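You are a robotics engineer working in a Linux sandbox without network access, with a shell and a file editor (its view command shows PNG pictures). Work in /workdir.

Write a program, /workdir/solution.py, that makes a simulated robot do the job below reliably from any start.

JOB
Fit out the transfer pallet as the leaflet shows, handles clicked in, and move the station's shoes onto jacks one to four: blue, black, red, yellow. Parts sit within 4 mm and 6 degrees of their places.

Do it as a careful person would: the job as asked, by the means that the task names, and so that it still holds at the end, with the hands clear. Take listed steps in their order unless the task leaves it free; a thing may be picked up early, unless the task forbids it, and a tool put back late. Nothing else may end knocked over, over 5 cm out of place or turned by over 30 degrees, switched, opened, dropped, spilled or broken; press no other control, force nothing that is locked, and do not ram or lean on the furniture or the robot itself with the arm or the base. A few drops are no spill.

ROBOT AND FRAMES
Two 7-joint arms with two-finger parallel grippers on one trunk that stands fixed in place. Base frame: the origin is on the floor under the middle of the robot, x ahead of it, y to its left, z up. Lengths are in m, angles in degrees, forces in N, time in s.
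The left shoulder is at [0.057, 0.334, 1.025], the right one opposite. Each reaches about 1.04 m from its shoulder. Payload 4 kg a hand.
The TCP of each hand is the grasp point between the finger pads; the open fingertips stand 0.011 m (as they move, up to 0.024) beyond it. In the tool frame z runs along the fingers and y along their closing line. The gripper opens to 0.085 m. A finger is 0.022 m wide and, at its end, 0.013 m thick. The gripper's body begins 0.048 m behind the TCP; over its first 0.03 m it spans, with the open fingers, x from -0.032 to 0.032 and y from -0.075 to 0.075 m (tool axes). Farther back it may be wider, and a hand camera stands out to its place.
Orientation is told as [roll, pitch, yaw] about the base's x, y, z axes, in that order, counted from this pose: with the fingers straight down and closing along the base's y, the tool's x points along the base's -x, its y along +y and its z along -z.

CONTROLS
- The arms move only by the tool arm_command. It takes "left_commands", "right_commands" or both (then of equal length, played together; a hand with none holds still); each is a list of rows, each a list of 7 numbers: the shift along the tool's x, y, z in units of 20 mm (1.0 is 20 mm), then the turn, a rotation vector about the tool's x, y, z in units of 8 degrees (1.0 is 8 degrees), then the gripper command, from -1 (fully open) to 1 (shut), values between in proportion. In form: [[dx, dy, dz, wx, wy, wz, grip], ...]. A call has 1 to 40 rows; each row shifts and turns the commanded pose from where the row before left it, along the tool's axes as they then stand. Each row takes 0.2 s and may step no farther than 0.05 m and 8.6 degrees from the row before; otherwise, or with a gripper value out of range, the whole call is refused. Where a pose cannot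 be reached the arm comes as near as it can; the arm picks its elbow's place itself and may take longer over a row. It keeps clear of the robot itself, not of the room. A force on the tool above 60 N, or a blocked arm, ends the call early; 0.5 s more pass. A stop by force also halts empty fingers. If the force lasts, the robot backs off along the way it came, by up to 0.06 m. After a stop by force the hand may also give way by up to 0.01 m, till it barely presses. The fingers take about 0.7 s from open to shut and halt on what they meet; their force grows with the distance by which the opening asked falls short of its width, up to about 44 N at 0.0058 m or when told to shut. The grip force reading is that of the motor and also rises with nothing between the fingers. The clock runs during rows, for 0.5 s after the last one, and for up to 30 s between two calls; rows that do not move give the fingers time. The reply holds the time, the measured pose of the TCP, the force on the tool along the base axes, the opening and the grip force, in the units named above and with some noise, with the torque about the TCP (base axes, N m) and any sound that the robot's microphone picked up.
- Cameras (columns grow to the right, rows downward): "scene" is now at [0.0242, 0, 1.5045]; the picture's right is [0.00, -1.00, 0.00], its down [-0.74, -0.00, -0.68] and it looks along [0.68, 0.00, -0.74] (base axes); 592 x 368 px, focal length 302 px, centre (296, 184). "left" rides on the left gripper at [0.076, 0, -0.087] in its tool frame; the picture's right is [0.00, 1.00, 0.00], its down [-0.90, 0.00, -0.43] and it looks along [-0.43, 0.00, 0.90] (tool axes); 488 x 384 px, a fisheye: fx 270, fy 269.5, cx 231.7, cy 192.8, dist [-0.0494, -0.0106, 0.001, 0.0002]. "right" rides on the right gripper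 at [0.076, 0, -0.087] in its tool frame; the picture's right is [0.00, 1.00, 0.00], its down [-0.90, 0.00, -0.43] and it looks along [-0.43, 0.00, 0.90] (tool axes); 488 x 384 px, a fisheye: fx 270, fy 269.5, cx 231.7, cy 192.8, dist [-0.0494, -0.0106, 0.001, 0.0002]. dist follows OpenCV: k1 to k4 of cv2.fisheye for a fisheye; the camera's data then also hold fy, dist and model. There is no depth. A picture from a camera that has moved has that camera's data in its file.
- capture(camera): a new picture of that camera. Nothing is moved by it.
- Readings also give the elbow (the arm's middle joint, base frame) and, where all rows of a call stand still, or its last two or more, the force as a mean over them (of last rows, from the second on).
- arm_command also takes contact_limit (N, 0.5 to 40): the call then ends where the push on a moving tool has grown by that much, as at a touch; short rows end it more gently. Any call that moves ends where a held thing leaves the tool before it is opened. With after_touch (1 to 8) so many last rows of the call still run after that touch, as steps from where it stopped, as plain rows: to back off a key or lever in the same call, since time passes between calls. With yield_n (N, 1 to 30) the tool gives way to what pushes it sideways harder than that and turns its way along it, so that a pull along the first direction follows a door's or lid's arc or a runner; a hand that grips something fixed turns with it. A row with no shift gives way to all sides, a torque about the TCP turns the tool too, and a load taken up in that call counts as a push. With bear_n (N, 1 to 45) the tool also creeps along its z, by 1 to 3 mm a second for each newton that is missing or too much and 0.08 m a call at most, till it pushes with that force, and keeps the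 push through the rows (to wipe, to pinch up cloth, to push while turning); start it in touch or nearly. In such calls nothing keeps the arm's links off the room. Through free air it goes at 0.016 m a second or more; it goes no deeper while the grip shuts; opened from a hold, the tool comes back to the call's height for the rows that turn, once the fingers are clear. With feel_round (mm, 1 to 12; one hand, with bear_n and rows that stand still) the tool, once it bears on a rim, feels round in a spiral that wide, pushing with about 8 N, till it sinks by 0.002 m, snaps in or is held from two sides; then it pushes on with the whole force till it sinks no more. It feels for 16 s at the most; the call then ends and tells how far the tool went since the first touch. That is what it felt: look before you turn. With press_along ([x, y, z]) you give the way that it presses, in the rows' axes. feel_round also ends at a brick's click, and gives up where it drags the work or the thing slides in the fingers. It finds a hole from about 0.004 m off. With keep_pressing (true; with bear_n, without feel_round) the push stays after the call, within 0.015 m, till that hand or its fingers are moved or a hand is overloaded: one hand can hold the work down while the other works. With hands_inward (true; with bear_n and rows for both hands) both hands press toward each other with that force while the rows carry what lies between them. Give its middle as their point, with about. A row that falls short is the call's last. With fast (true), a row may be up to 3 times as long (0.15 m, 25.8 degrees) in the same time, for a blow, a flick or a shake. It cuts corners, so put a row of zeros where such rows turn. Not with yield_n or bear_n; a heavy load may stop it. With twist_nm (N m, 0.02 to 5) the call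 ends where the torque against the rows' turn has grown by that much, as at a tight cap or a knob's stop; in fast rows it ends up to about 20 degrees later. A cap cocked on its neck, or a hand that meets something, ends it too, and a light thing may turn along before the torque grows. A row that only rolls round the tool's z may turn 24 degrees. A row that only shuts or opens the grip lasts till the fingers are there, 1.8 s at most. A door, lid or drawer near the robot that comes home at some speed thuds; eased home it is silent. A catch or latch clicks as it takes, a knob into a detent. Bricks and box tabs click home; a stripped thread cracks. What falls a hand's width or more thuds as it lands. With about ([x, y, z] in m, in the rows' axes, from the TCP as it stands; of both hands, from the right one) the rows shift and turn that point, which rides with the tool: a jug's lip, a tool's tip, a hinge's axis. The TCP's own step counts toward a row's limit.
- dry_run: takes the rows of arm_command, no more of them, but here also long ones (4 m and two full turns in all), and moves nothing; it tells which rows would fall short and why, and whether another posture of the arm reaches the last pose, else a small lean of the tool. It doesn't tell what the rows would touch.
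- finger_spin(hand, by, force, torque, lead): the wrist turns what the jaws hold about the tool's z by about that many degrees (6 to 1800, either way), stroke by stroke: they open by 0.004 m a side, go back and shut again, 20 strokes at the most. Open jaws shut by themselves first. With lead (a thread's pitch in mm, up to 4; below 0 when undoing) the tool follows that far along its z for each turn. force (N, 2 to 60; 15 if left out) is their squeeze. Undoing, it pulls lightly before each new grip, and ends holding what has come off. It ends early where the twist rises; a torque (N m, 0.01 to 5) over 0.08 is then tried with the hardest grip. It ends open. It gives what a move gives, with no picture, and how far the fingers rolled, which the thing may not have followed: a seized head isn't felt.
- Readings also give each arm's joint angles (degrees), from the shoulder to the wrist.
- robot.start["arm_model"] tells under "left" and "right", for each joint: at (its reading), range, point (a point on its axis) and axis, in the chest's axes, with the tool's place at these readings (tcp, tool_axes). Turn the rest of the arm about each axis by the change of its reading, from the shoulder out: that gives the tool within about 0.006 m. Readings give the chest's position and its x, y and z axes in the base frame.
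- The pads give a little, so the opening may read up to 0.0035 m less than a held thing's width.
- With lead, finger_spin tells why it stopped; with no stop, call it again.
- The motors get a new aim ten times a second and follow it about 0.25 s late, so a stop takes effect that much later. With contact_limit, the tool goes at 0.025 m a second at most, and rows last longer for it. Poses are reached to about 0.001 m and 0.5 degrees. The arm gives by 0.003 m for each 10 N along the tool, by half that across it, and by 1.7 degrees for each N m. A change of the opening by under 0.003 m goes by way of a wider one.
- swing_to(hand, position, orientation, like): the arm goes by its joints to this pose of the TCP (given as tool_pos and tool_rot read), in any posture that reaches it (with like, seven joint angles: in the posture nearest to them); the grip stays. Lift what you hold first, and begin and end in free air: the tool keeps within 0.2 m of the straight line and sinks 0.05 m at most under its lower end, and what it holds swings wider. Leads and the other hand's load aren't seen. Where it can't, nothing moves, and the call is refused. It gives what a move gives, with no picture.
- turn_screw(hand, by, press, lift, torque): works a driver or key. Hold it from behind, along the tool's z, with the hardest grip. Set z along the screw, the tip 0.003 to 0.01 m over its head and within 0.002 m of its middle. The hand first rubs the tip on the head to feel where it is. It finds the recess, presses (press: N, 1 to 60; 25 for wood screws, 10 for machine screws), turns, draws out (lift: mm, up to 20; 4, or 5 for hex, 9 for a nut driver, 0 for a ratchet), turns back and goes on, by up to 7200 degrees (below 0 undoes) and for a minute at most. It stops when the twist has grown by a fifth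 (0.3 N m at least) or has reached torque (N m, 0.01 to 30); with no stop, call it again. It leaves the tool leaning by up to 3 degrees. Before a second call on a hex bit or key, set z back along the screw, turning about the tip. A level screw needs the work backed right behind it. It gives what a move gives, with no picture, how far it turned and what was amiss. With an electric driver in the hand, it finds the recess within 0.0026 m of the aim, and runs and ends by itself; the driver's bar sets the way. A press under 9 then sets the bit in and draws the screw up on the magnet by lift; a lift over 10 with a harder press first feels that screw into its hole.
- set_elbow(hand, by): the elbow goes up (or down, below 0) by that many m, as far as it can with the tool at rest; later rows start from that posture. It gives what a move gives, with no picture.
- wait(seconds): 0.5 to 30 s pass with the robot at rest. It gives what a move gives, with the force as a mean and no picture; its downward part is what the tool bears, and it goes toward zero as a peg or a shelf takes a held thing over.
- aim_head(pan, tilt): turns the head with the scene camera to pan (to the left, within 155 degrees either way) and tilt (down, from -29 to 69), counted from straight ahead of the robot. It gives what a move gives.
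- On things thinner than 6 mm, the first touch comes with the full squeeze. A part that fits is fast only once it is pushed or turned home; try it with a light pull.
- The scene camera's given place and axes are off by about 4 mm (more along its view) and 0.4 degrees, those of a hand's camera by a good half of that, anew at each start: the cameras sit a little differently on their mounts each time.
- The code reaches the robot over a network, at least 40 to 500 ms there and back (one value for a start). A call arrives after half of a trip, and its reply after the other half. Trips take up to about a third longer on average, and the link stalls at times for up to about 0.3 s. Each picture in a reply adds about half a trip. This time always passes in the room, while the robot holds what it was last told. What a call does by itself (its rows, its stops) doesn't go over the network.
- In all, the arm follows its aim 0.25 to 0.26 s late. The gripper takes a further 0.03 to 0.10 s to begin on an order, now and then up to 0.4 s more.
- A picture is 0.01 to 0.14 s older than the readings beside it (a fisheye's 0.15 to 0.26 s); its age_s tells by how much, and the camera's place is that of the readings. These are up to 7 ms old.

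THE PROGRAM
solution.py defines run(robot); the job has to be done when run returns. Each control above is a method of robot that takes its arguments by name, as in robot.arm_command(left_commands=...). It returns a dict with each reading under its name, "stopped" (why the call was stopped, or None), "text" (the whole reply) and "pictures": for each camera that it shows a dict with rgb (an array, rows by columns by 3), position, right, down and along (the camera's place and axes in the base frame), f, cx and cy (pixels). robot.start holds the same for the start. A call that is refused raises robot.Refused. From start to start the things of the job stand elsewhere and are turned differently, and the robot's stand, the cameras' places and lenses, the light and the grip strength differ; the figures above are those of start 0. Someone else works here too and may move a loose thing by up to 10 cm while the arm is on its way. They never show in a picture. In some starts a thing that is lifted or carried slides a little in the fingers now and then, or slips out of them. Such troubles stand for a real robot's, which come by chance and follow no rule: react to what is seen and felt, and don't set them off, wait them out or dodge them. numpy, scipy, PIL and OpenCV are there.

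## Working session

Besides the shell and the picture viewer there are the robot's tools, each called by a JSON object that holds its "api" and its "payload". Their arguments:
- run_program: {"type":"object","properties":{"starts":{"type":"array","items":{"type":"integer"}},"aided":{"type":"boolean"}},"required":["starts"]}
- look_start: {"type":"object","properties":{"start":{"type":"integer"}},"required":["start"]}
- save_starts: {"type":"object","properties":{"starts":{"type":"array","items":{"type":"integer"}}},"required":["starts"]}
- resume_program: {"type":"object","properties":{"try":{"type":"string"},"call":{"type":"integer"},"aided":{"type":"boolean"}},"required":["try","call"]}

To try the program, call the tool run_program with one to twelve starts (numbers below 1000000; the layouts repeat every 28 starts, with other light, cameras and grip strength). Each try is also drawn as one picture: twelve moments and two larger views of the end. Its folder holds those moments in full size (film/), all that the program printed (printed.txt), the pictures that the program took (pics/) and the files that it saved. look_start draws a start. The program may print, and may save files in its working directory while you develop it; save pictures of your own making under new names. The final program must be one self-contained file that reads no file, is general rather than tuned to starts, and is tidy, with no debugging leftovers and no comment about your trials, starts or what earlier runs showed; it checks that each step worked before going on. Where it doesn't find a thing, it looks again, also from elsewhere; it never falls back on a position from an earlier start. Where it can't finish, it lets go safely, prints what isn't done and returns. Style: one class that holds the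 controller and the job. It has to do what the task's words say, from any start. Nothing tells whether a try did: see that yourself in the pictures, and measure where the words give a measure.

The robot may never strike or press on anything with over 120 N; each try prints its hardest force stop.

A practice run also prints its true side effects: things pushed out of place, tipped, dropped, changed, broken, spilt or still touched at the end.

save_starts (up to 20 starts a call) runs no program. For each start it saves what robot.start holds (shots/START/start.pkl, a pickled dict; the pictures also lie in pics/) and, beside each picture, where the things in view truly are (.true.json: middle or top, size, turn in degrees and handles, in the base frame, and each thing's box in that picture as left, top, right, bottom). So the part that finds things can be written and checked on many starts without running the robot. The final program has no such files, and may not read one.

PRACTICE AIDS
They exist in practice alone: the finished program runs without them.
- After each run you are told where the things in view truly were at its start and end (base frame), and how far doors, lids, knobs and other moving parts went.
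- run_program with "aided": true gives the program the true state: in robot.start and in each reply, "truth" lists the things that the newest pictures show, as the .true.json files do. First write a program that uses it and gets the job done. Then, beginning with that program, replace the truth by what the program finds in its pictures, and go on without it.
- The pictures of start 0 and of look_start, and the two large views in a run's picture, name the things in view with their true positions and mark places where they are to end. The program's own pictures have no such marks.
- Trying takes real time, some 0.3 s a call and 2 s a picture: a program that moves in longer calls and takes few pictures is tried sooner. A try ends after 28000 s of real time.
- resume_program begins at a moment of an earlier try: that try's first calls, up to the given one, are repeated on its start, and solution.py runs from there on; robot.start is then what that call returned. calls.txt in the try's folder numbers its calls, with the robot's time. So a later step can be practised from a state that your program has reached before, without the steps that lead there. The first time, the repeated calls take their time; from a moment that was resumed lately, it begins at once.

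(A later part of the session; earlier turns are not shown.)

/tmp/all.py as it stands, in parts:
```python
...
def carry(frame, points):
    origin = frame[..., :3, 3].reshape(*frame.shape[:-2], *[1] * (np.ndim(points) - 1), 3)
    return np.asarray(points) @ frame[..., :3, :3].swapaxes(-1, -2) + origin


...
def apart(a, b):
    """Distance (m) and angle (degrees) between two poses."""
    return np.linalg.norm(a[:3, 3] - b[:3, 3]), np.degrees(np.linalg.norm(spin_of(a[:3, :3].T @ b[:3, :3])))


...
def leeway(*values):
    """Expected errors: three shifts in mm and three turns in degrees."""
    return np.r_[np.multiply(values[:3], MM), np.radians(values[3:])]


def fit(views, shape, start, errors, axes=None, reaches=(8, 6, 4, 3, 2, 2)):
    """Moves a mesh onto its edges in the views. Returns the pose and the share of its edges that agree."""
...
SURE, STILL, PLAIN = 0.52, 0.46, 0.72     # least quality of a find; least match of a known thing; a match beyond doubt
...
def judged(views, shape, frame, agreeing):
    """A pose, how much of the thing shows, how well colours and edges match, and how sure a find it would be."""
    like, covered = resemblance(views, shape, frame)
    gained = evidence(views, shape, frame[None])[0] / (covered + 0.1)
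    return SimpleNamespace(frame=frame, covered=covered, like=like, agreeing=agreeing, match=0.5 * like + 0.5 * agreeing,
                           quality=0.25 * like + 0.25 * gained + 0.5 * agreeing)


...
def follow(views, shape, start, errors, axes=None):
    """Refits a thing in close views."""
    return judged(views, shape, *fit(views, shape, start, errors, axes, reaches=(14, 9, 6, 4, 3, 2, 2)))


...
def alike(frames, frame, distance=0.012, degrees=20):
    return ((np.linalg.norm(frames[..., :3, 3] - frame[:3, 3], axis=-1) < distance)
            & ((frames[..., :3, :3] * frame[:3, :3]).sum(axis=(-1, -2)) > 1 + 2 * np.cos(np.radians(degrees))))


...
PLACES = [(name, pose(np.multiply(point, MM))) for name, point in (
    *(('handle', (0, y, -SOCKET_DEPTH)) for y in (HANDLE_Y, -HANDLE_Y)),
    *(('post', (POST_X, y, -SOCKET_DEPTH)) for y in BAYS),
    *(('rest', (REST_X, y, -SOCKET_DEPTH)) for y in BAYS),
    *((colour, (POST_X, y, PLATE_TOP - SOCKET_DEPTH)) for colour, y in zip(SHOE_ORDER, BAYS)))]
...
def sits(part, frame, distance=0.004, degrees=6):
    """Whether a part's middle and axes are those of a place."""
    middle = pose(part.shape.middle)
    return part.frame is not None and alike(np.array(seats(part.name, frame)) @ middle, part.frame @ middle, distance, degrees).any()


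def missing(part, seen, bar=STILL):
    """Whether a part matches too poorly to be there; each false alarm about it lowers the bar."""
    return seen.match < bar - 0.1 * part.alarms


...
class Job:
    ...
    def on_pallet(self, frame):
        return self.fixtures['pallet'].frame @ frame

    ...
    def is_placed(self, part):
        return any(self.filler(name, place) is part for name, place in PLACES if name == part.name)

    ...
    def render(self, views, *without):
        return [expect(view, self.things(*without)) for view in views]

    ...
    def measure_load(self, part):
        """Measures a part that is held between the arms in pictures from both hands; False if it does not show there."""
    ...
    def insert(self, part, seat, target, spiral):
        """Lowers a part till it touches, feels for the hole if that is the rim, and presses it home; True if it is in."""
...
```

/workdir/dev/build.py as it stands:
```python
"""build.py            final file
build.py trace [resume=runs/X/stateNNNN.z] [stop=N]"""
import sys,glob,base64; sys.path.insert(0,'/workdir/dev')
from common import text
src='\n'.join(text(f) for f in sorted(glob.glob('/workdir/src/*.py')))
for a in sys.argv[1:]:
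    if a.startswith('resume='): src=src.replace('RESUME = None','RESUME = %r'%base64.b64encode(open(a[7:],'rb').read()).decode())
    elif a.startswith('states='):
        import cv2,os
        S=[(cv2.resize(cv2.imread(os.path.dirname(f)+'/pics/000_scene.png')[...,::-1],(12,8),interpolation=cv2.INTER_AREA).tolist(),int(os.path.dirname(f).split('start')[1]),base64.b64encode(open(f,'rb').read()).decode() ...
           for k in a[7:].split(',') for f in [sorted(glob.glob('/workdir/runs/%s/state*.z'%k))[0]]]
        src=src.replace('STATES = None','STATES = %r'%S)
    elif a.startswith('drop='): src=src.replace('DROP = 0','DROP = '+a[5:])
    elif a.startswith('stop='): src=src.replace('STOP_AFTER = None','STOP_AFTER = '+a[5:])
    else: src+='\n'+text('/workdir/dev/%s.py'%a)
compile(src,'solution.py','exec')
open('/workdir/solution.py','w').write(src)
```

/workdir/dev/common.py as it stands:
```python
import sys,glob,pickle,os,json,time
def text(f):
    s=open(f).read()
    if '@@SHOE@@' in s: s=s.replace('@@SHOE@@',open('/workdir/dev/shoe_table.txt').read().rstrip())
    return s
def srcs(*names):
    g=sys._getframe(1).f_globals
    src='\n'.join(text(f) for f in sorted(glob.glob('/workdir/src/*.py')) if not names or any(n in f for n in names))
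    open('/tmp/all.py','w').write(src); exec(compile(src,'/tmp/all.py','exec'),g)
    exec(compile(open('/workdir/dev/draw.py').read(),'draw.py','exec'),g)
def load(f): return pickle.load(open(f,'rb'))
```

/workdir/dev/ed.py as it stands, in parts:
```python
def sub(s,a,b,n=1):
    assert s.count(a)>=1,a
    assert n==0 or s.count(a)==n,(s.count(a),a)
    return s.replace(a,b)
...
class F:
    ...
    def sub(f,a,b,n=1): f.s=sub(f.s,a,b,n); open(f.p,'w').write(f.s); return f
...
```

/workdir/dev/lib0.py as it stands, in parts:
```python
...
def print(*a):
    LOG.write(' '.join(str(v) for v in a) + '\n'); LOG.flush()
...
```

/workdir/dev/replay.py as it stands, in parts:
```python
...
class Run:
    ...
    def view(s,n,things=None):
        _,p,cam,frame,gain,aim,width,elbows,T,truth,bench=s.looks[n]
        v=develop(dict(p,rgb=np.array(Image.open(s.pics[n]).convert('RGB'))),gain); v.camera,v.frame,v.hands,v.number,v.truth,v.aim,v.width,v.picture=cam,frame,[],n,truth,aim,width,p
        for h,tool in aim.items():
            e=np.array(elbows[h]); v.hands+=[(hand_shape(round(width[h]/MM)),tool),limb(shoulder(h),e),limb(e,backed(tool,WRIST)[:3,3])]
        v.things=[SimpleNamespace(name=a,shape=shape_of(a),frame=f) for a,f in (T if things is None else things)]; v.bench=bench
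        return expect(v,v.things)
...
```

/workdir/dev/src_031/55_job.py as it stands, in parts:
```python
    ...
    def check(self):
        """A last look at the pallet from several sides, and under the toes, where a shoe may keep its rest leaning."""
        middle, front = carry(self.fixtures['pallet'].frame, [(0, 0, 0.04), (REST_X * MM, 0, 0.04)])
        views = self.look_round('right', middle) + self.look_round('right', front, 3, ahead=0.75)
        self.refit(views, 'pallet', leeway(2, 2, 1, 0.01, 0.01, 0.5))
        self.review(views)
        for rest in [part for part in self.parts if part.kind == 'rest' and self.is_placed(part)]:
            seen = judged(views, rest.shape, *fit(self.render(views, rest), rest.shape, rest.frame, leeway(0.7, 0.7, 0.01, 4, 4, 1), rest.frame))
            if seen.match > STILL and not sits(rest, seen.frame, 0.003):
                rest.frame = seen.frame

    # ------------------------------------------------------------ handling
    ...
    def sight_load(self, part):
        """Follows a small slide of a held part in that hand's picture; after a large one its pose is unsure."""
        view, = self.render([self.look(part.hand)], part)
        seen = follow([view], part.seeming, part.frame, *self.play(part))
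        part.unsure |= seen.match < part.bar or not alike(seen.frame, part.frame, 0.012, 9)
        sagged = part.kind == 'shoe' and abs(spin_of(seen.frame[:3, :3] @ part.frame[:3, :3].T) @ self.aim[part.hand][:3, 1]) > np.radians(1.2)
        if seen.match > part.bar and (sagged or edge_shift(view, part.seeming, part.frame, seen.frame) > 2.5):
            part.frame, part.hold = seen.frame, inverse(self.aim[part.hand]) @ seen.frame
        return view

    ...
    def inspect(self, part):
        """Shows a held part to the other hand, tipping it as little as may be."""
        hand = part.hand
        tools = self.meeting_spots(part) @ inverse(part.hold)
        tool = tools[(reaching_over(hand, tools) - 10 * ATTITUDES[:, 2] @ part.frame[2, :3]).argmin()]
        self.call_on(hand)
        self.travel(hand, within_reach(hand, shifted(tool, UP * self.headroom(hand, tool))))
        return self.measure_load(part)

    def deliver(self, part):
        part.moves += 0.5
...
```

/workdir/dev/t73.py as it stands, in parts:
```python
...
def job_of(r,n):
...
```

```bash
cd /workdir/dev && cat ed.py && python3 - <<'E'
from ed import *
f=F('55')
f.sub('''"""A last look at the pallet from several sides, and under the toes, where a shoe may keep its rest leaning."""''',
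      '''"""A last look at the pallet from several sides, and under the toes: a shoe may have turned on its pin, or keep its rest leaning."""''')
f.sub('''        for rest in [part for part in self.parts if part.kind == 'rest' and self.is_placed(part)]:
            seen = judged(views, rest.shape, *fit(self.render(views, rest), rest.shape, rest.frame, leeway(0.7, 0.7, 0.01, 4, 4, 1), rest.frame))
            if seen.match > STILL and not sits(rest, seen.frame, 0.003):
                rest.frame = seen.frame
''','''        for part in [part for part in self.parts if part.kind in ('rest', 'shoe') and self.is_placed(part)]:
            lean, swivel = (4, 1) if part.kind == 'rest' else (0.01, 3)
            seen = follow(self.render(views, part), part.shape, part.frame, leeway(0.7, 0.7, 0.01, lean, lean, swivel), part.frame)
            if seen.match > STILL and (part.kind == 'shoe' or not sits(part, seen.frame, 0.003)):
                part.frame = seen.frame
''')
f.sub('''        part.unsure |= seen.match < part.bar or not alike(seen.frame, part.frame, 0.012, 9)
''','''        shows = not missing(part, seen, part.bar)
        part.unsure |= not shows or not alike(seen.frame, part.frame, 0.012, 9)
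''')
f.sub('''        if seen.match > part.bar and (sagged or''','''        if shows and (sagged or''')
f.sub('''        """Shows a held part to the other hand, tipping it as little as may be."""
        hand = part.hand
''','''        """Shows a held part to the other hand, tipping it as little as may be; if it has not slid, that was a false alarm."""
        hand, before = part.hand, part.hold
''')
f.sub('''        return self.measure_load(part)

    def deliver''','''        found = self.measure_load(part)
        part.alarms = (part.alarms + 1) * alike(before, part.hold, 0.004, 3)
        return found

    def deliver''')
E
cd /workdir && diff -r dev/src_031 src; grep -h -B3 -A0 "measure_load ->" runs/02[58]_*/log.txt runs/030_*/log.txt | grep -A3 "inspect" | grep "track" | cut -c1-140 | head -60
```

```text
def sub(s,a,b,n=1):
    assert s.count(a)>=1,a
    assert n==0 or s.count(a)==n,(s.count(a),a)
    return s.replace(a,b)
def between(s,a,b,new):
    i=s.index(a); k=s.index(b,i) if b else len(s)
    return s[:i]+new+s[k:]
class F:
    def __init__(f,name):
        import glob; f.p=glob.glob('/workdir/src/%s*'%name)[0] if name[0].isdigit() else '/workdir/dev/'+name; f.s=open(f.p).read()
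    def sub(f,a,b,n=1): f.s=sub(f.s,a,b,n); open(f.p,'w').write(f.s); return f
    def between(f,a,b,new): f.s=between(f.s,a,b,new); open(f.p,'w').write(f.s); return f
diff -r dev/src_031/55_job.py src/55_job.py
356c356
<         """A last look at the pallet from several sides, and under the toes, where a shoe may keep its rest leaning."""
---
>         """A last look at the pallet from several sides, and under the toes: a shoe may have turned on its pin, or keep its rest leaning."""
361,364c361,365
<         for rest in [part for part in self.parts if part.kind == 'rest' and self.is_placed(part)]:
<             seen = judged(views, rest.shape, *fit(self.render(views, rest), rest.shape, rest.frame, leeway(0.7, 0.7, 0.01, 4, 4, 1), rest.frame))
<             if seen.match > STILL and not sits(rest, seen.frame, 0.003):
<                 rest.frame = seen.frame
---
>         for part in [part for part in self.parts if part.kind in ('rest', 'shoe') and self.is_placed(part)]:
>             lean, swivel = (4, 1) if part.kind == 'rest' else (0.01, 3)
>             seen = follow(self.render(views, part), part.shape, part.frame, leeway(0.7, 0.7, 0.01, lean, lean, swivel), part.frame)
>             if seen.match > STILL and (part.kind == 'shoe' or not sits(part, seen.frame, 0.003)):
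>                 part.frame = seen.frame
478c479,480
<         part.unsure |= seen.match < part.bar or not alike(seen.frame, part.frame, 0.012, 9)
---
>         shows = not missing(part, seen, part.bar)
>         part.unsure |= not shows or not alike(seen.frame, part.frame, 0.012, 9)
480c482
<         if seen.match > part.bar and (sagged or edge_shift(view, part.seeming, part.frame, seen.frame) > 2.5):
---
>         if shows and (sagged or edge_shift(view, part.seeming, part.frame, seen.frame) > 2.5):
501,502c503,504
<         """Shows a held part to the other hand, tipping it as little as may be."""
<         hand = part.hand
---
>         """Shows a held part to the other hand, tipping it as little as may be; if it has not slid, that was a false alarm."""
>         hand, before = part.hand, part.hold
507c509,511
<         return self.measure_load(part)
---
>         found = self.measure_load(part)
>         part.alarms = (part.alarms + 1) * alike(before, part.hold, 0.004, 3)
>         return found
    track red pic 465+468+471+473 m0.82 l0.92 c3.3 pads [-10.9 5.4 12.3][-7.9 -24.9 -1.6] 
    track red pic 403+406+409+411 m0.67 l0.80 c1.8 pads [4.7 -1.8 8.2][2.7 4.8 0.3] 
    track red pic 403+406+409+411 m0.67 l0.81 c1.8 pads [4.7 -1.8 8.4][3 4.8 0.2] 
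    track blue pic 388+391+394+396 m0.66 l0.76 c2.2 pads [1.8 -1.3 1.3][1.4 1 1.4] 
    track blue pic 388+391+394+396 m0.66 l0.76 c2.2 pads [1.8 -1.3 1.3][1.4 1 1.4] 
    track red pic 458+461+464+466 m0.69 l0.83 c3.2 pads [-39.9 3.3 29][-5.1 -60.3 -0.4] 
    track red pic 458+461+464+466 m0.79 l0.89 c3.2 pads [-41.3 3.1 29.5][-5.7 -63 -2.1] 
    track yellow pic 553+556+559+561 m0.69 l0.85 c2.4 pads [3.6 1 7.4][-1 3.1 0] 
    track yellow pic 553+556+559+561 m0.69 l0.84 c2.4 pads [3.6 1 7.4][-1 3.1 0] 
    track yellow pic 576+579+582+584 m0.72 l0.84 c2.6 pads [0.6 0.7 1.6][-1.1 1.7 0.5] 
    track yellow pic 576+579+582+584 m0.72 l0.84 c2.6 pads [0.6 0.7 1.6][-1.1 1.7 0.5] 
    track post pic 312+315+318+320 m0.75 l0.87 c2.9 pads [1.5 0.3 4.5][-1.1 0.9 -0.1] 
    track handle pic 948+951+954+956 m0.63 l0.83 c3.1 pads [-2.6 -0.4 3.4][1.1 -4.9 0] 
    track handle pic 948+951+954+956 m0.62 l0.84 c3.2 pads [-2.6 -0.7 3.3][2.3 -5 0.2] 
    track red pic 399+402+405+407 m0.78 l0.86 c3.1 pads [-22.7 2.9 15.5][-7.5 -35.9 -5.7] 
    track rest pic 273+276+279+281 m0.73 l0.83 c2.4 pads [-5.2 1.6 0.6][-1.5 -3.8 -1] 
    track blue pic 383+386+389+391 m0.65 l0.78 c2.5 pads [-0.5 -1.1 -0.3][-0.6 -0.3 1.1] 
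    track blue pic 383+386+389+391 m0.65 l0.78 c2.5 pads [-0.5 -1.1 -0.2][-0.6 -0.3 1.1] 
    track rest pic 254+257+260+262 m0.86 l0.95 c2.3 pads [0.2 -0.4 -0.1][0 0.3 0.1] 
    track rest pic 288+291+294+296 m0.78 l0.94 c2.6 pads [-0.2 0.1 0.4][0.3 -0.6 1] 
    track yellow pic 426+429+432+434 m0.73 l0.87 c4.6 pads [0.7 -0.5 4.6][-0.7 0.9 0] 
    track blue pic 520+523+526+528 m0.80 l0.87 c2.8 pads [-43.5 0.9 37.8][-5.2 -54.1 -2.8] 
    track blue pic 583+586+589+591 m0.69 l0.81 c2.2 pads [-11.2 -5.4 15.6][-0.2 -10.9 -4.9] 
    track blue pic 583+586+589+591 m0.69 l0.81 c2.2 pads [-10.2 -5.5 17][-0.8 -10.5 -5.2] 
    track blue pic 644+647+650+652 m0.67 l0.73 c2.5 pads [0.9 0.3 2.4][-0.7 0.7 0.6] 
    track blue pic 644+647+650+652 m0.67 l0.73 c2.5 pads [0.9 0.3 2.4][-0.7 0.7 0.6] 
    track blue pic 711+714+717+719 m0.68 l0.76 c3.4 pads [8.3 -0.7 18.5][5.9 29 -5.1] 
    track blue pic 711+714+717+719 m0.68 l0.76 c3.4 pads [8.2 -0.8 18.5][6 29.2 -5.2] 
    track rest pic 352+355+358+360 m0.72 l0.81 c2.5 pads [-0.9 0 3.6][0.8 0.1 0.9] 
    track red pic 576+579+582+584 m0.70 l0.89 c3.6 pads [-4.3 -3 10.9][1.3 8.1 2.4] 
    track red pic 576+579+582+584 m0.70 l0.89 c3.6 pads [-4.4 -3 11][1.4 8.1 2.4] 
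    track red pic 627+630+633+635 m0.66 l0.84 c2.3 pads [4.7 -1.3 5.2][1.1 3.7 -0.3] 
    track red pic 627+630+633+635 m0.66 l0.84 c2.3 pads [4.7 -1.3 5.2][1.1 3.8 -0.3] 
    track handle pic 115+118+121+123 m0.72 l0.90 c2.3 pads [-0.3 -0.1 21.6][1.7 23.1 -0.8] 
    track handle pic 168+171+174+176 m0.88 l0.95 c2.4 pads [7 -0.7 -1.3][0.2 -0.1 0.8] 
    track blue pic 447+450+453+455 m0.66 l0.81 c2.7 pads [7.1 2.3 7.3][-3.7 9.1 1.2] 
    track blue pic 447+450+453+455 m0.66 l0.81 c2.7 pads [7.1 2.4 7.2][-3.8 9.1 1.2] 
    track blue pic 529+532+535+537 m0.68 l0.82 c2.7 pads [4.6 -0.4 7][0 8.5 -0.1] 
    track blue pic 529+532+535+537 m0.68 l0.82 c2.7 pads [4.6 -0.4 7][0 8.5 -0.1] 
    track blue pic 570+573+576+578 m0.26 l0.41 c2.7 pads [8.3 -1.4 28][3.1 36.7 -1.7] 
    track blue pic 570+573+576+578 m0.54 l0.66 c2.7 pads [35.2 -1.5 25.8][0.8 71.9 1.3] 
    track blue pic 638+641+644+646 m0.36 l0.52 c2.5 pads [-20.1 -1 17.6][-5.9 -27 -2.9] 
    track blue pic 638+641+644+646 m0.65 l0.77 c1.8 pads [-46.6 3.9 17.6][-10.5 -65.2 -10] 
    track blue pic 683+686+689+691 m0.63 l0.73 c2.1 pads [0.6 -0.2 2.2][-1.5 0.3 1.5] 
    track blue pic 683+686+689+691 m0.63 l0.73 c2.1 pads [0.6 -0.2 2.3][-1.5 0.3 1.5] 
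    track red pic 786+789+792+794 m0.38 l0.55 c2.9 pads [-36.2 2.2 20.8][-1.6 -55.2 1] 
    track red pic 786+789+792+794 m0.73 l0.87 c2.5 pads [-43.2 6 22.9][-13 -67.2 -8.6] 
    track red pic 826+829+832+834 m0.22 l0.32 c2.5 pads [-15.8 3.6 41.5][-3.4 36.1 -3.8] 
    track red pic 826+829+832+834 m0.74 l0.83 c2.7 pads [25.8 1.8 101.9][-5.5 125.8 0.1] 
    track red pic 439+442+445+447 m0.71 l0.83 c2.2 pads [0.8 -1.9 0.9][2 0.8 1.3] 
    track red pic 439+442+445+447 m0.70 l0.83 c2.2 pads [0.8 -1.9 0.9][2.1 0.8 1.3] 
    track rest pic 612+616+619+621 m0.84 l0.98 c2.5 pads [4.7 -5.6 -6.3][1.4 2 -2.8] 
    track red pic 476+479+482+484 m0.49 l0.65 c2.4 pads [-41 4.3 13.5][-7.5 -58.2 -4.2] 
    track red pic 476+479+482+484 m0.79 l0.86 c2.2 pads [-46.1 4.5 15.3][-9.8 -66.1 -10.8] 
    track red pic 519+522+525+527 m0.33 l0.49 c2.2 pads [20.5 6.2 5.4][-6.3 28 -0.2] 
    track red pic 519+522+525+527 m0.68 l0.84 c3.0 pads [72.1 0.9 3.7][-0.5 73.2 0.5] 
    track red pic 560+563+566+568 m0.71 l0.90 c3.2 pads [17.3 -0.4 2][-0.9 26.1 1] 
    track red pic 560+563+566+568 m0.71 l0.90 c3.2 pads [17.4 -0.1 2][-1.5 26.1 1] 
    track red pic 628+631+634+636 m0.27 l0.38 c2.8 pads [-18.7 -0.3 26.5][-8.1 -27.2 -1.6] 
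    track red pic 628+631+634+636 m0.74 l0.89 c2.4 pads [-69.8 12.5 33.8][-22 -104.4 -5.9] 
```

```bash
cd /workdir && cat > dev/t83.py <<'E'
import sys; sys.path.insert(0,'/workdir/dev')
from t73 import *
rows=[]
for d in sorted(glob.glob('/workdir/runs/030_*')):
    r=Run(d)
    for m in re.finditer(r'#(\d+) t\d+ check',open(d+'/log.txt').read()):
        n=int(m.group(1)); j=job_of(r,n)
        views=[r.view(k) for k in [k for k in r.looks if k>n][:7]]
        line=[]
        for p in j.parts:
            if p.kind in('shoe','rest') and j.is_placed(p):
                mid=carry(p.frame,p.shape.middle)
                ts=[q for v in views for q in v.truth or [] if p.kind in q['name'] and np.linalg.norm(np.array(q['centre'][:2])-mid[:2])<0.02]
                lean,sw=(4,1) if p.kind=='rest' else (0.01,3)
                V=j.render(views,p); E=leeway(0.7,0.7,0.01,lean,lean,sw)
                a=judged(V,p.shape,*fit(V,p.shape,p.frame,E,p.frame)); b=follow(V,p.shape,p.frame,E,p.frame)
                place=min((j.on_pallet(pl) for nm,pl in PLACES if nm==p.name),key=lambda f:apart(f,p.frame)[0])
                dist=lambda s:1000*np.linalg.norm(carry(s.frame,p.shape.middle)-carry(place,p.shape.middle))
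                line.append('%s %.1f/%.1f m%.2f t%s'%(p.name[:3],dist(a),dist(b),b.match,(ts[0]['tilt'] if p.kind=='rest' else ts[0]['yaw']%360-180) if ts else '?'))
        print(os.path.basename(d)[-3:],n,' | '.join(line),flush=True)
E
python3 dev/t83.py
```

```text
242 662 res 1.5/1.5 m0.77 t0 | res 1.5/1.5 m0.84 t0 | res 1.5/1.5 m0.78 t1 | res 1.5/1.6 m0.81 t0 | blu 0.9/1.0 m0.73 t0.0 | bla 0.4/0.4 m0.79 t-1.0 | red 1.3/1.3 m0.73 t-2.0 | yel 0.7/0.7 m0.69 t-1.0
242 761 res 0.6/0.6 m0.86 t0 | res 0.5/0.5 m0.83 t0 | res 0.8/0.8 m0.80 t0 | res 0.9/0.9 m0.80 t0 | blu 0.4/0.4 m0.71 t0.0 | bla 0.5/0.6 m0.79 t1.0 | red 2.2/2.2 m0.75 t-2.0 | yel 0.6/0.6 m0.71 t0.0
243 900 res 1.6/1.6 m0.75 t0 | res 5.0/5.0 m0.76 t6 | res 0.8/0.8 m0.75 t0 | res 1.6/1.6 m0.71 t0 | blu 1.7/2.0 m0.59 t1.0 | bla 1.6/1.8 m0.72 t0.0 | red 1.2/1.3 m0.71 t0.0 | yel 0.8/0.8 m0.66 t-2.0
243 1016 res 0.4/0.4 m0.78 t0 | res 1.5/1.5 m0.71 t0 | res 1.0/1.0 m0.71 t0 | res 0.2/0.2 m0.73 t0 | blu 0.9/1.0 m0.59 t1.0 | bla 0.3/0.2 m0.70 t0.0 | red 0.4/0.4 m0.69 t0.0 | yel 2.1/2.1 m0.67 t-1.0
244 515 res 0.2/0.2 m0.77 t0 | res 1.6/1.7 m0.78 t0 | res 0.8/0.8 m0.78 t0 | res 2.6/2.6 m0.77 t0 | blu 2.0/2.1 m0.67 t0.0 | bla 0.7/0.7 m0.77 t-1.0 | red 2.3/2.3 m0.72 t0.0 | yel 0.7/0.8 m0.69 t-1.0
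244 619 res 0.9/0.9 m0.78 t0 | res 0.7/0.7 m0.81 t0 | res 0.6/0.6 m0.83 t0 | res 1.2/1.2 m0.80 t2 | blu 0.9/0.9 m0.67 t0.0 | bla 0.9/0.9 m0.78 t-1.0 | red 1.1/1.0 m0.75 t0.0 | yel 1.3/1.3 m0.69 t-1.0
245 484 res 0.7/0.7 m0.77 t1 | res 1.5/1.6 m0.77 t0 | res 1.4/1.5 m0.71 t0 | res 1.8/1.8 m0.71 t0 | blu 0.6/0.6 m0.64 t-1.0 | bla 0.1/0.1 m0.71 t0.0 | red 0.4/0.4 m0.70 t0.0 | yel 0.7/0.6 m0.67 t-1.0
245 588 res 0.2/0.3 m0.81 t0 | res 0.4/0.4 m0.81 t0 | res 0.5/0.5 m0.80 t0 | res 0.3/0.3 m0.81 t0 | blu 1.1/1.0 m0.62 t-1.0 | bla 0.5/0.5 m0.76 t0.0 | red 0.0/0.0 m0.69 t0.0 | yel 1.2/1.3 m0.67 t-1.0
246 497 res 1.5/1.5 m0.68 t0 | res 1.1/1.1 m0.74 t1 | res 0.6/0.6 m0.77 t0 | res 1.0/1.0 m0.78 t0 | blu 0.4/0.3 m0.65 t-1.0 | bla 0.9/0.8 m0.73 t-1.0 | red 1.8/1.9 m0.71 t0.0 | yel 3.2/3.3 m0.65 t1.0
246 519 res 2.1/2.1 m0.77 t0 | res 0.9/0.9 m0.77 t1 | res 1.0/1.0 m0.82 t0 | res 4.3/4.4 m0.84 t0 | blu 0.8/0.9 m0.66 t-1.0 | bla 1.2/1.2 m0.74 t-1.0 | red 1.7/1.8 m0.68 t0.0 | yel 3.3/3.4 m0.64 t1.0
246 657 res 1.2/1.2 m0.82 t0 | res 0.5/0.5 m0.83 t0 | res 0.2/0.2 m0.82 t0 | res 1.7/1.7 m0.86 t0 | blu 1.1/1.1 m0.72 t-1.0 | bla 1.9/1.9 m0.75 t-1.0 | red 1.0/1.1 m0.71 t0.0 | yel 0.4/0.5 m0.66 t-1.0
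247 812 res 0.8/0.8 m0.84 t0 | res 1.3/1.3 m0.79 t0 | res 1.7/1.7 m0.76 t0 | res 0.9/0.8 m0.79 t0 | blu 0.9/0.9 m0.66 t-1.0 | bla 0.4/0.4 m0.75 t-1.0 | red 0.8/0.8 m0.74 t-1.0 | yel 1.0/1.1 m0.71 t-2.0
248 644 res 1.7/1.7 m0.82 t1 | res 0.2/0.2 m0.84 t1 | res 0.4/0.4 m0.83 t0 | res 0.7/0.7 m0.78 t0 | blu 4.9/5.2 m0.64 t-6.0 | bla 0.5/0.7 m0.75 t-2.0 | yel 0.5/0.5 m0.65 t0.0
248 762 res 1.2/1.2 m0.81 t0 | res 1.7/1.7 m0.86 t0 | res 0.9/0.9 m0.84 t0 | res 0.6/0.6 m0.84 t0 | blu 1.0/1.0 m0.66 t-1.0 | bla 1.2/1.2 m0.79 t-2.0 | yel 0.9/0.9 m0.71 t0.0
249 458 res 1.1/1.1 m0.80 t1 | res 1.2/1.2 m0.81 t0 | res 0.4/0.4 m0.82 t0 | res 0.8/0.8 m0.86 t1 | blu 0.5/0.6 m0.66 t0.0 | bla 0.8/0.9 m0.76 t1.0 | red 1.5/1.5 m0.75 t-1.0 | yel 1.2/1.2 m0.70 t-1.0
249 555 res 0.4/0.4 m0.79 t1 | res 0.8/0.8 m0.79 t0 | res 0.6/0.6 m0.87 t0 | res 1.1/1.1 m0.84 t1 | blu 0.5/0.5 m0.63 t0.0 | bla 0.8/0.9 m0.78 t1.0 | red 1.8/1.8 m0.73 t-1.0 | yel 0.9/0.9 m0.71 t-1.0
```

```bash
cd /workdir && python3 dev/build.py && mkdir -p dev/src_032 && cp src/* dev/src_032/ && cp solution.py dev/solution_032.py && md5sum solution.py && diff dev/solution_031.py solution.py | grep -c '^>'
```

```text
b0152d8aef9a82739542074756e65be6  solution.py
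14
```

{"api": "run_program", "payload": {"starts": [260,261,262,263,264,265,266,267,268,269]}}

```text
start 260: the program ran to its end; ended at 985 s after 484 calls; force stops 0; side effects: none; picture: runs/032_start260/film.png
truly, at the start (base frame, m): jack post middle [0.658, 0.315, 0.774], turned 144.0 degrees; toe rest middle [0.64, -0.071, 0.788], turned 103.0 degrees; jack post middle [0.639, 0.422, 0.774], turned -112.0 degrees; toe rest middle [0.637, -0.251, 0.788], turned -106.0 degrees; jack post middle [0.539, -0.051, 0.774], turned 164.0 degrees; toe rest middle [0.636, 0.097, 0.788], turned -9.0 degrees; jack post middle [0.539, 0.043, 0.774], turned 159.0 degrees; toe rest middle [0.655, -0.002, 0.788], turned 6.0 degrees; small lasted shoe middle [0.813, 0.433, 0.763], turned 167.0 degrees; small lasted shoe middle [0.545, 0.212, 0.772], turned -101.0 degrees; small lasted shoe middle [0.759, 0.143, 0.828], turned 180.0 degrees; small lasted shoe middle [0.759, 0.055, 0.828], turned 180.0 degrees; pallet handle middle [0.593, -0.255, 0.774], turned 0.0 degrees; pallet handle middle [0.593, -0.38, 0.774], turned 0.0 degrees; transfer pallet middle [0.76, -0.245, 0.752], turned -90.0 degrees
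truly, at the end (base frame, m): toe rest middle [0.702, -0.288, 0.798], turned 90.0 degrees; jack post middle [0.818, -0.113, 0.784], turned -90.0 degrees; toe rest middle [0.702, -0.377, 0.798], turned 91.0 degrees; jack post middle [0.818, -0.377, 0.784], turned 91.0 degrees; toe rest middle [0.702, -0.113, 0.798], turned 90.0 degrees; jack post middle [0.818, -0.289, 0.784], turned 90.0 degrees; toe rest middle [0.702, -0.201, 0.798], turned 91.0 degrees; small lasted shoe middle [0.759, -0.287, 0.841], turned -180.0 degrees; small lasted shoe middle [0.76, -0.111, 0.841], turned -180.0 degrees; small lasted shoe middle [0.759, -0.376, 0.841], turned -179.0 degrees; small lasted shoe middle [0.759, -0.198, 0.841], turned 179.0 degrees; pallet handle middle [0.76, -0.048, 0.781], turned 90.0 degrees; pallet handle middle [0.76, -0.442, 0.781], turned 90.0 degrees; scrap tray middle [0.645, 0.9, 0.755], turned -90.0 degrees
The pallet is fitted out.

start 261: the program ran to its end; ended at 1473 s after 733 calls; force stops 0; side effects: none; picture: runs/032_start261/film.png
truly, at the start (base frame, m): jack post middle [0.532, 0.337, 0.774], turned 170.0 degrees; toe rest middle [0.522, 0.029, 0.788], turned 129.0 degrees; jack post middle [0.558, 0.448, 0.774], turned 22.0 degrees; toe rest middle [0.712, 0.044, 0.788], turned 177.0 degrees; jack post middle [0.653, 0.47, 0.774], turned 62.0 degrees; toe rest middle [0.63, 0.078, 0.788], turned 33.0 degrees; jack post middle [0.549, 0.124, 0.774], turned -120.0 degrees; toe rest middle [0.546, -0.388, 0.788], turned -114.0 degrees; small lasted shoe middle [0.765, 0.501, 0.765], turned 1.0 degrees; small lasted shoe middle [0.759, 0.281, 0.828], turned 180.0 degrees; small lasted shoe middle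 [0.759, 0.193, 0.828], turned 180.0 degrees; small lasted shoe middle [0.759, 0.105, 0.828], turned 180.0 degrees; pallet handle middle [0.593, -0.205, 0.774], turned 0.0 degrees; pallet handle middle [0.593, -0.33, 0.774], turned 0.0 degrees
truly, at the end (base frame, m): toe rest middle [0.701, -0.238, 0.798], turned -90.0 degrees; jack post middle [0.818, -0.327, 0.784], turned -90.0 degrees; toe rest middle [0.702, -0.151, 0.798], turned -90.0 degrees; jack post middle [0.818, -0.063, 0.784], turned 90.0 degrees; toe rest middle [0.702, -0.063, 0.798], turned 90.0 degrees; jack post middle [0.818, -0.24, 0.784], turned 90.0 degrees; toe rest middle [0.702, -0.327, 0.798], turned -90.0 degrees; small lasted shoe middle [0.759, -0.237, 0.841], turned 179.0 degrees; small lasted shoe middle [0.759, -0.061, 0.841], turned 180.0 degrees; small lasted shoe middle [0.759, -0.326, 0.841], turned -180.0 degrees; small lasted shoe middle [0.759, -0.149, 0.841], turned 180.0 degrees; pallet handle middle [0.76, 0.002, 0.781], turned 90.0 degrees; pallet handle middle [0.76, -0.392, 0.781], turned -90.0 degrees
Setback: the black does not go into its place
Setback: the post has left the left hand
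Setback: the post has left the right hand
Setback: the post has left the left hand
The pallet is fitted out.

start 262: the program ran to its end; ended at 1529 s after 647 calls; force stops 0; side effects: none; picture: runs/032_start262/film.png
truly, at the start (base frame, m): jack post middle [0.593, 0.3, 0.778], turned -90.0 degrees; toe rest middle [0.55, -0.043, 0.788], turned -53.0 degrees; jack post middle [0.642, 0.454, 0.774], turned 19.0 degrees; toe rest middle [0.635, -0.219, 0.788], turned -117.0 degrees; jack post middle [0.593, 0.16, 0.778], turned -90.0 degrees; toe rest middle [0.524, 0.137, 0.788], turned -180.0 degrees; jack post middle [0.593, 0.09, 0.778], turned -90.0 degrees; toe rest middle [0.575, -0.478, 0.788], turned -54.0 degrees; small lasted shoe middle [0.74, 0.449, 0.769], turned 52.0 degrees; small lasted shoe middle [0.759, 0.231, 0.828], turned 180.0 degrees; small lasted shoe middle [0.759, 0.143, 0.828], turned 180.0 degrees; small lasted shoe middle [0.759, 0.055, 0.828], turned 180.0 degrees; pallet handle middle [0.593, -0.255, 0.774], turned 0.0 degrees; pallet handle middle [0.593, -0.38, 0.774], turned 0.0 degrees; transfer pallet middle [0.76, -0.245, 0.752], turned -90.0 degrees
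truly, at the end (base frame, m): jack post middle [0.818, -0.201, 0.784], turned -90.0 degrees; toe rest middle [0.702, -0.202, 0.798], turned 90.0 degrees; toe rest middle [0.703, -0.289, 0.798], turned -90.0 degrees; jack post middle [0.577, 0.161, 0.769], turned -93.0 degrees; toe rest middle [0.702, -0.113, 0.798], turned -91.0 degrees; jack post middle [0.818, -0.289, 0.784], turned 90.0 degrees; toe rest middle [0.702, -0.377, 0.798], turned -90.0 degrees; small lasted shoe middle [0.759, -0.288, 0.841], turned 180.0 degrees; small lasted shoe middle [0.759, -0.11, 0.841], turned 179.0 degrees; small lasted shoe middle [0.759, 0.143, 0.828], turned 180.0 degrees; small lasted shoe middle [0.759, -0.199, 0.841], turned -180.0 degrees; pallet handle middle [0.76, -0.048, 0.781], turned -90.0 degrees; pallet handle middle [0.76, -0.442, 0.781], turned 90.0 degrees; scrap tray middle [0.645, 0.9, 0.755], turned -90.0 degrees
Setback: the post has left the left hand
Setback: the post has left the right hand
Setback: the post has left the right hand
Setback: the right hand did not get where it was sent
Not done: post at -132 mm from the middle; yellow at -132 mm from the middle

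start 263: the program ran to its end; ended at 1557 s after 711 calls; force stops 0; side effects: none; picture: runs/032_start263/film.png
truly, at the start (base frame, m): jack post middle [0.551, 0.29, 0.774], turned 170.0 degrees; toe rest middle [0.631, 0.264, 0.788], turned 53.0 degrees; jack post middle [0.571, 0.415, 0.774], turned -57.0 degrees; toe rest middle [0.53, -0.272, 0.788], turned -142.0 degrees; jack post middle [0.738, 0.436, 0.774], turned 44.0 degrees; toe rest middle [0.633, 0.031, 0.788], turned 123.0 degrees; jack post middle [0.541, 0.018, 0.774], turned 18.0 degrees; toe rest middle [0.63, -0.304, 0.788], turned 17.0 degrees; small lasted shoe middle [0.759, 0.319, 0.828], turned 180.0 degrees; small lasted shoe middle [0.759, 0.231, 0.828], turned 180.0 degrees; small lasted shoe middle [0.759, 0.143, 0.828], turned 180.0 degrees; small lasted shoe middle [0.759, 0.055, 0.828], turned 180.0 degrees; pallet handle middle [0.593, -0.255, 0.774], turned 0.0 degrees; pallet handle middle [0.593, -0.38, 0.774], turned 0.0 degrees; transfer pallet middle [0.76, -0.245, 0.752], turned -90.0 degrees
truly, at the end (base frame, m): jack post middle [0.818, -0.377, 0.784], turned -90.0 degrees; toe rest middle [0.702, -0.114, 0.798], turned 90.0 degrees; toe rest middle [0.702, -0.288, 0.798], turned -90.0 degrees; jack post middle [0.818, -0.114, 0.784], turned 89.0 degrees; toe rest middle [0.702, -0.201, 0.798], turned 90.0 degrees; jack post middle [0.817, -0.289, 0.784], turned -90.0 degrees; toe rest middle [0.704, -0.377, 0.798], turned -90.0 degrees; small lasted shoe middle [0.759, -0.287, 0.841], turned 180.0 degrees; small lasted shoe middle [0.759, -0.111, 0.841], turned 179.0 degrees; small lasted shoe middle [0.76, -0.374, 0.841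], turned 180.0 degrees; small lasted shoe middle [0.76, -0.198, 0.841], turned 179.0 degrees; pallet handle middle [0.76, -0.048, 0.781], turned -90.0 degrees; pallet handle middle [0.76, -0.442, 0.781], turned 90.0 degrees; scrap tray middle [0.645, 0.9, 0.755], turned -90.0 degrees
Setback: the post has left the left hand
Setback: the post does not go into its place
Setback: the post has left the right hand
Setback: the post has left the right hand
Setback: the post has shifted
The pallet is fitted out.

start 264: the program ran to its end; ended at 1494 s after 622 calls; force stops 0; side effects: none; picture: runs/032_start264/film.png
truly, at the start (base frame, m): jack post middle [0.657, 0.446, 0.774], turned -110.0 degrees; toe rest middle [0.56, -0.043, 0.788], turned 89.0 degrees; jack post middle [0.553, 0.237, 0.774], turned 27.0 degrees; toe rest middle [0.633, -0.108, 0.788], turned -85.0 degrees; jack post middle [0.593, 0.16, 0.778], turned -90.0 degrees; toe rest middle [0.64, -0.238, 0.788], turned -110.0 degrees; jack post middle [0.593, 0.09, 0.778], turned -90.0 degrees; toe rest middle [0.549, 0.01, 0.788], turned 59.0 degrees; small lasted shoe middle [0.759, 0.319, 0.828], turned 180.0 degrees; small lasted shoe middle [0.759, 0.231, 0.828], turned 180.0 degrees; small lasted shoe middle [0.759, 0.143, 0.828], turned 180.0 degrees; small lasted shoe middle [0.759, 0.055, 0.828], turned 180.0 degrees; pallet handle middle [0.593, -0.255, 0.774], turned 0.0 degrees; pallet handle middle [0.593, -0.38, 0.774], turned 0.0 degrees
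truly, at the end (base frame, m): jack post middle [0.817, -0.113, 0.784], turned -90.0 degrees; toe rest middle [0.702, -0.201, 0.798], turned 90.0 degrees; toe rest middle [0.702, -0.289, 0.798], turned -89.0 degrees; jack post middle [0.818, -0.289, 0.784], turned -90.0 degrees; toe rest middle [0.702, -0.377, 0.798], turned 90.0 degrees; jack post middle [0.818, -0.377, 0.784], turned -91.0 degrees; toe rest middle [0.701, -0.113, 0.798], turned -89.0 degrees; small lasted shoe middle [0.759, -0.286, 0.841], turned 179.0 degrees; small lasted shoe middle [0.758, -0.11, 0.841], turned 178.0 degrees; small lasted shoe middle [0.759, -0.374, 0.841], turned 179.0 degrees; small lasted shoe middle [0.759, -0.198, 0.841], turned 179.0 degrees; pallet handle middle [0.76, -0.048, 0.781], turned -90.0 degrees; pallet handle middle [0.76, -0.442, 0.781], turned 90.0 degrees; scrap tray middle [0.645, 0.9, 0.755], turned -90.0 degrees
Setback: the red has slid in the fingers
Setback: the red has slid in the fingers
Setback: the yellow does not go into its place
The pallet is fitted out.

start 265: the program ran to its end; ended at 1082 s after 497 calls; force stops 0; side effects: none; picture: runs/032_start265/film.png
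truly, at the start (base frame, m): jack post middle [0.57, 0.355, 0.774], turned -80.0 degrees; toe rest middle [0.631, -0.213, 0.788], turned -24.0 degrees; jack post middle [0.537, 0.238, 0.774], turned 22.0 degrees; toe rest middle [0.552, 0.051, 0.788], turned 63.0 degrees; jack post middle [0.593, 0.16, 0.778], turned -90.0 degrees; toe rest middle [0.527, -0.008, 0.788], turned 160.0 degrees; jack post middle [0.532, -0.234, 0.774], turned -180.0 degrees; toe rest middle [0.639, 0.054, 0.788], turned -72.0 degrees; small lasted shoe middle [0.735, 0.373, 0.771], turned -52.0 degrees; small lasted shoe middle [0.759, 0.231, 0.828], turned 180.0 degrees; small lasted shoe middle [0.759, 0.143, 0.828], turned 180.0 degrees; small lasted shoe middle [0.759, 0.055, 0.828], turned 180.0 degrees; pallet handle middle [0.593, -0.255, 0.774], turned 0.0 degrees; pallet handle middle [0.593, -0.38, 0.774], turned 0.0 degrees; transfer pallet middle [0.76, -0.245, 0.752], turned -90.0 degrees
truly, at the end (base frame, m): jack post middle [0.818, -0.113, 0.784], turned -90.0 degrees; toe rest middle [0.703, -0.377, 0.798], turned -90.0 degrees; toe rest middle [0.701, -0.201, 0.798], turned 90.0 degrees; jack post middle [0.818, -0.289, 0.784], turned -90.0 degrees; toe rest middle [0.703, -0.289, 0.798], turned -90.0 degrees; jack post middle [0.818, -0.377, 0.784], turned 90.0 degrees; toe rest middle [0.701, -0.113, 0.798], turned -90.0 degrees; small lasted shoe middle [0.759, -0.287, 0.841], turned -180.0 degrees; small lasted shoe middle [0.758, -0.111, 0.841], turned 179.0 degrees; small lasted shoe middle [0.759, -0.376, 0.841], turned -179.0 degrees; small lasted shoe middle [0.758, -0.199, 0.841], turned 180.0 degrees; pallet handle middle [0.76, -0.048, 0.781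], turned -90.0 degrees; pallet handle middle [0.76, -0.442, 0.781], turned 90.0 degrees; scrap tray middle [0.645, 0.9, 0.755], turned -90.0 degrees
The pallet is fitted out.

start 266: the program ran to its end; ended at 1060 s after 541 calls; force stops 0; side effects: none; picture: runs/032_start266/film.png
truly, at the start (base frame, m): jack post middle [0.593, 0.3, 0.778], turned -90.0 degrees; toe rest middle [0.543, -0.079, 0.788], turned -67.0 degrees; jack post middle [0.548, 0.228, 0.774], turned 51.0 degrees; toe rest middle [0.536, 0.003, 0.788], turned -82.0 degrees; jack post middle [0.593, 0.16, 0.778], turned -90.0 degrees; toe rest middle [0.552, -0.19, 0.788], turned -101.0 degrees; jack post middle [0.593, 0.09, 0.778], turned -90.0 degrees; toe rest middle [0.535, -0.322, 0.788], turned 165.0 degrees; small lasted shoe middle [0.617, 0.388, 0.772], turned -159.0 degrees; small lasted shoe middle [0.759, 0.231, 0.828], turned 180.0 degrees; small lasted shoe middle [0.759, 0.143, 0.828], turned 180.0 degrees; small lasted shoe middle [0.759, 0.055, 0.828], turned 180.0 degrees; pallet handle middle [0.593, -0.255, 0.774], turned 0.0 degrees; pallet handle middle [0.593, -0.38, 0.774], turned 0.0 degrees; transfer pallet middle [0.76, -0.245, 0.752], turned -90.0 degrees
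truly, at the end (base frame, m): jack post middle [0.818, -0.113, 0.784], turned -89.0 degrees; toe rest middle [0.701, -0.201, 0.798], turned -90.0 degrees; toe rest middle [0.702, -0.114, 0.798], turned 91.0 degrees; jack post middle [0.818, -0.289, 0.784], turned -90.0 degrees; toe rest middle [0.702, -0.289, 0.798], turned -89.0 degrees; jack post middle [0.818, -0.377, 0.784], turned -90.0 degrees; toe rest middle [0.702, -0.377, 0.798], turned 90.0 degrees; small lasted shoe middle [0.759, -0.288, 0.841], turned -179.0 degrees; small lasted shoe middle [0.759, -0.112, 0.841], turned -179.0 degrees; small lasted shoe middle [0.759, -0.374, 0.841], turned 178.0 degrees; small lasted shoe middle [0.759, -0.199, 0.841], turned -180.0 degrees; pallet handle middle [0.76, -0.048, 0.781], turned -90.0 degrees; pallet handle middle [0.76, -0.442, 0.781], turned 90.0 degrees; scrap tray middle [0.645, 0.9, 0.755], turned -90.0 degrees
The pallet is fitted out.

start 267: the program ran to its end; ended at 1541 s after 780 calls; force stops 0; side effects: none; picture: runs/032_start267/film.png
truly, at the start (base frame, m): jack post middle [0.551, 0.275, 0.774], turned 26.0 degrees; toe rest middle [0.525, -0.004, 0.788], turned -157.0 degrees; jack post middle [0.554, 0.17, 0.774], turned -180.0 degrees; toe rest middle [0.542, -0.251, 0.788], turned -169.0 degrees; jack post middle [0.536, -0.092, 0.774], turned -15.0 degrees; toe rest middle [0.634, -0.226, 0.788], turned 89.0 degrees; jack post middle [0.63, 0.073, 0.774], turned -171.0 degrees; toe rest middle [0.552, -0.192, 0.788], turned 37.0 degrees; small lasted shoe middle [0.699, 0.381, 0.772], turned -177.0 degrees; small lasted shoe middle [0.759, 0.231, 0.828], turned 180.0 degrees; small lasted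 shoe middle [0.759, 0.143, 0.828], turned 180.0 degrees; small lasted shoe middle [0.759, 0.055, 0.828], turned 180.0 degrees; pallet handle middle [0.593, -0.255, 0.774], turned 0.0 degrees; pallet handle middle [0.593, -0.38, 0.774], turned 0.0 degrees
truly, at the end (base frame, m): jack post middle [0.818, -0.113, 0.784], turned 91.0 degrees; toe rest middle [0.702, -0.113, 0.798], turned -91.0 degrees; toe rest middle [0.702, -0.377, 0.798], turned 90.0 degrees; jack post middle [0.818, -0.376, 0.784], turned -90.0 degrees; toe rest middle [0.701, -0.289, 0.798], turned -90.0 degrees; jack post middle [0.818, -0.289, 0.784], turned 89.0 degrees; toe rest middle [0.702, -0.201, 0.798], turned 89.0 degrees; small lasted shoe middle [0.758, -0.285, 0.841], turned 179.0 degrees; small lasted shoe middle [0.759, -0.11, 0.841], turned 178.0 degrees; small lasted shoe middle [0.759, -0.374, 0.841], turned 179.0 degrees; small lasted shoe middle [0.759, -0.197, 0.841], turned 178.0 degrees; pallet handle middle [0.76, -0.048, 0.781], turned -90.0 degrees; pallet handle middle [0.76, -0.442, 0.781], turned 90.0 degrees; scrap tray middle [0.645, 0.9, 0.755], turned -90.0 degrees
Setback: the red has slid in the fingers
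Setback: the right hand did not get where it was sent
The pallet is fitted out.

start 268: the program ran to its end; ended at 1365 s after 681 calls; force stops 0; side effects: none; picture: runs/032_start268/film.png
truly, at the start (base frame, m): jack post middle [0.581, 0.438, 0.774], turned -156.0 degrees; toe rest middle [0.542, -0.281, 0.788], turned -16.0 degrees; jack post middle [0.554, 0.268, 0.774], turned -161.0 degrees; toe rest middle [0.638, -0.078, 0.788], turned -34.0 degrees; jack post middle [0.546, 0.055, 0.774], turned -13.0 degrees; toe rest middle [0.529, 0.165, 0.788], turned 88.0 degrees; jack post middle [0.634, 0.041, 0.774], turned -176.0 degrees; toe rest middle [0.536, -0.355, 0.788], turned -115.0 degrees; small lasted shoe middle [0.841, 0.435, 0.765], turned -63.0 degrees; small lasted shoe middle [0.759, 0.231, 0.828], turned 180.0 degrees; small lasted shoe middle [0.759, 0.143, 0.828], turned 180.0 degrees; small lasted shoe middle [0.759, 0.055, 0.828], turned 180.0 degrees; pallet handle middle [0.593, -0.255, 0.774], turned 0.0 degrees; pallet handle middle [0.593, -0.38, 0.774], turned 0.0 degrees
truly, at the end (base frame, m): jack post middle [0.818, -0.113, 0.784], turned 90.0 degrees; toe rest middle [0.703, -0.289, 0.798], turned 90.0 degrees; toe rest middle [0.703, -0.201, 0.798], turned 90.0 degrees; jack post middle [0.818, -0.289, 0.784], turned -91.0 degrees; toe rest middle [0.703, -0.113, 0.798], turned 91.0 degrees; jack post middle [0.818, -0.377, 0.784], turned -89.0 degrees; toe rest middle [0.702, -0.377, 0.798], turned 90.0 degrees; small lasted shoe middle [0.759, -0.286, 0.841], turned 179.0 degrees; small lasted shoe middle [0.759, -0.112, 0.841], turned -179.0 degrees; small lasted shoe middle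 [0.759, -0.376, 0.841], turned -180.0 degrees; small lasted shoe middle [0.759, -0.199, 0.841], turned 179.0 degrees; pallet handle middle [0.76, -0.048, 0.781], turned 90.0 degrees; pallet handle middle [0.76, -0.442, 0.781], turned -90.0 degrees; scrap tray middle [0.645, 0.9, 0.755], turned -90.0 degrees
Setback: the post has left the right hand
Setback: the rest has slid in the fingers
Setback: the rest has left the right hand
Setback: the red has slid in the fingers
The pallet is fitted out.

start 269: the program ran to its end; ended at 1336 s after 668 calls; force stops 0; side effects: none; picture: runs/032_start269/film.png
truly, at the start (base frame, m): jack post middle [0.593, 0.35, 0.778], turned -90.0 degrees; toe rest middle [0.634, 0.29, 0.788], turned -81.0 degrees; jack post middle [0.567, 0.433, 0.774], turned 48.0 degrees; toe rest middle [0.546, 0.07, 0.788], turned -10.0 degrees; jack post middle [0.593, 0.21, 0.778], turned -90.0 degrees; toe rest middle [0.542, -0.288, 0.788], turned 7.0 degrees; jack post middle [0.553, -0.051, 0.774], turned 160.0 degrees; toe rest middle [0.63, 0.012, 0.788], turned -173.0 degrees; small lasted shoe middle [0.759, 0.369, 0.828], turned 180.0 degrees; small lasted shoe middle [0.759, 0.281, 0.828], turned 180.0 degrees; small lasted shoe middle [0.759, 0.193, 0.828], turned 180.0 degrees; small lasted shoe middle [0.759, 0.105, 0.828], turned 180.0 degrees; pallet handle middle [0.593, -0.205, 0.774], turned 0.0 degrees; pallet handle middle [0.593, -0.33, 0.774], turned 0.0 degrees; transfer pallet middle [0.76, -0.195, 0.752], turned -90.0 degrees
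truly, at the end (base frame, m): toe rest middle [0.702, -0.063, 0.798], turned -90.0 degrees; jack post middle [0.818, -0.063, 0.784], turned 90.0 degrees; toe rest middle [0.702, -0.151, 0.798], turned 90.0 degrees; jack post middle [0.818, -0.239, 0.784], turned -89.0 degrees; toe rest middle [0.704, -0.327, 0.798], turned 90.0 degrees; jack post middle [0.818, -0.327, 0.784], turned 89.0 degrees; toe rest middle [0.702, -0.238, 0.798], turned -90.0 degrees; small lasted shoe middle [0.759, -0.24, 0.841], turned -178.0 degrees; small lasted shoe middle [0.759, -0.06, 0.841], turned 180.0 degrees; small lasted shoe middle [0.76, -0.323, 0.841], turned 178.0 degrees; small lasted shoe middle [0.759, -0.149, 0.841], turned 179.0 degrees; pallet handle middle [0.76, 0.002, 0.781], turned 90.0 degrees; pallet handle middle [0.76, -0.392, 0.781], turned -90.0 degrees
Setback: the yellow has slid in the fingers
Setback: the yellow has slid in the fingers
Setback: the right hand did not get where it was sent
Setback: the right hand did not get where it was sent
The pallet is fitted out.
```

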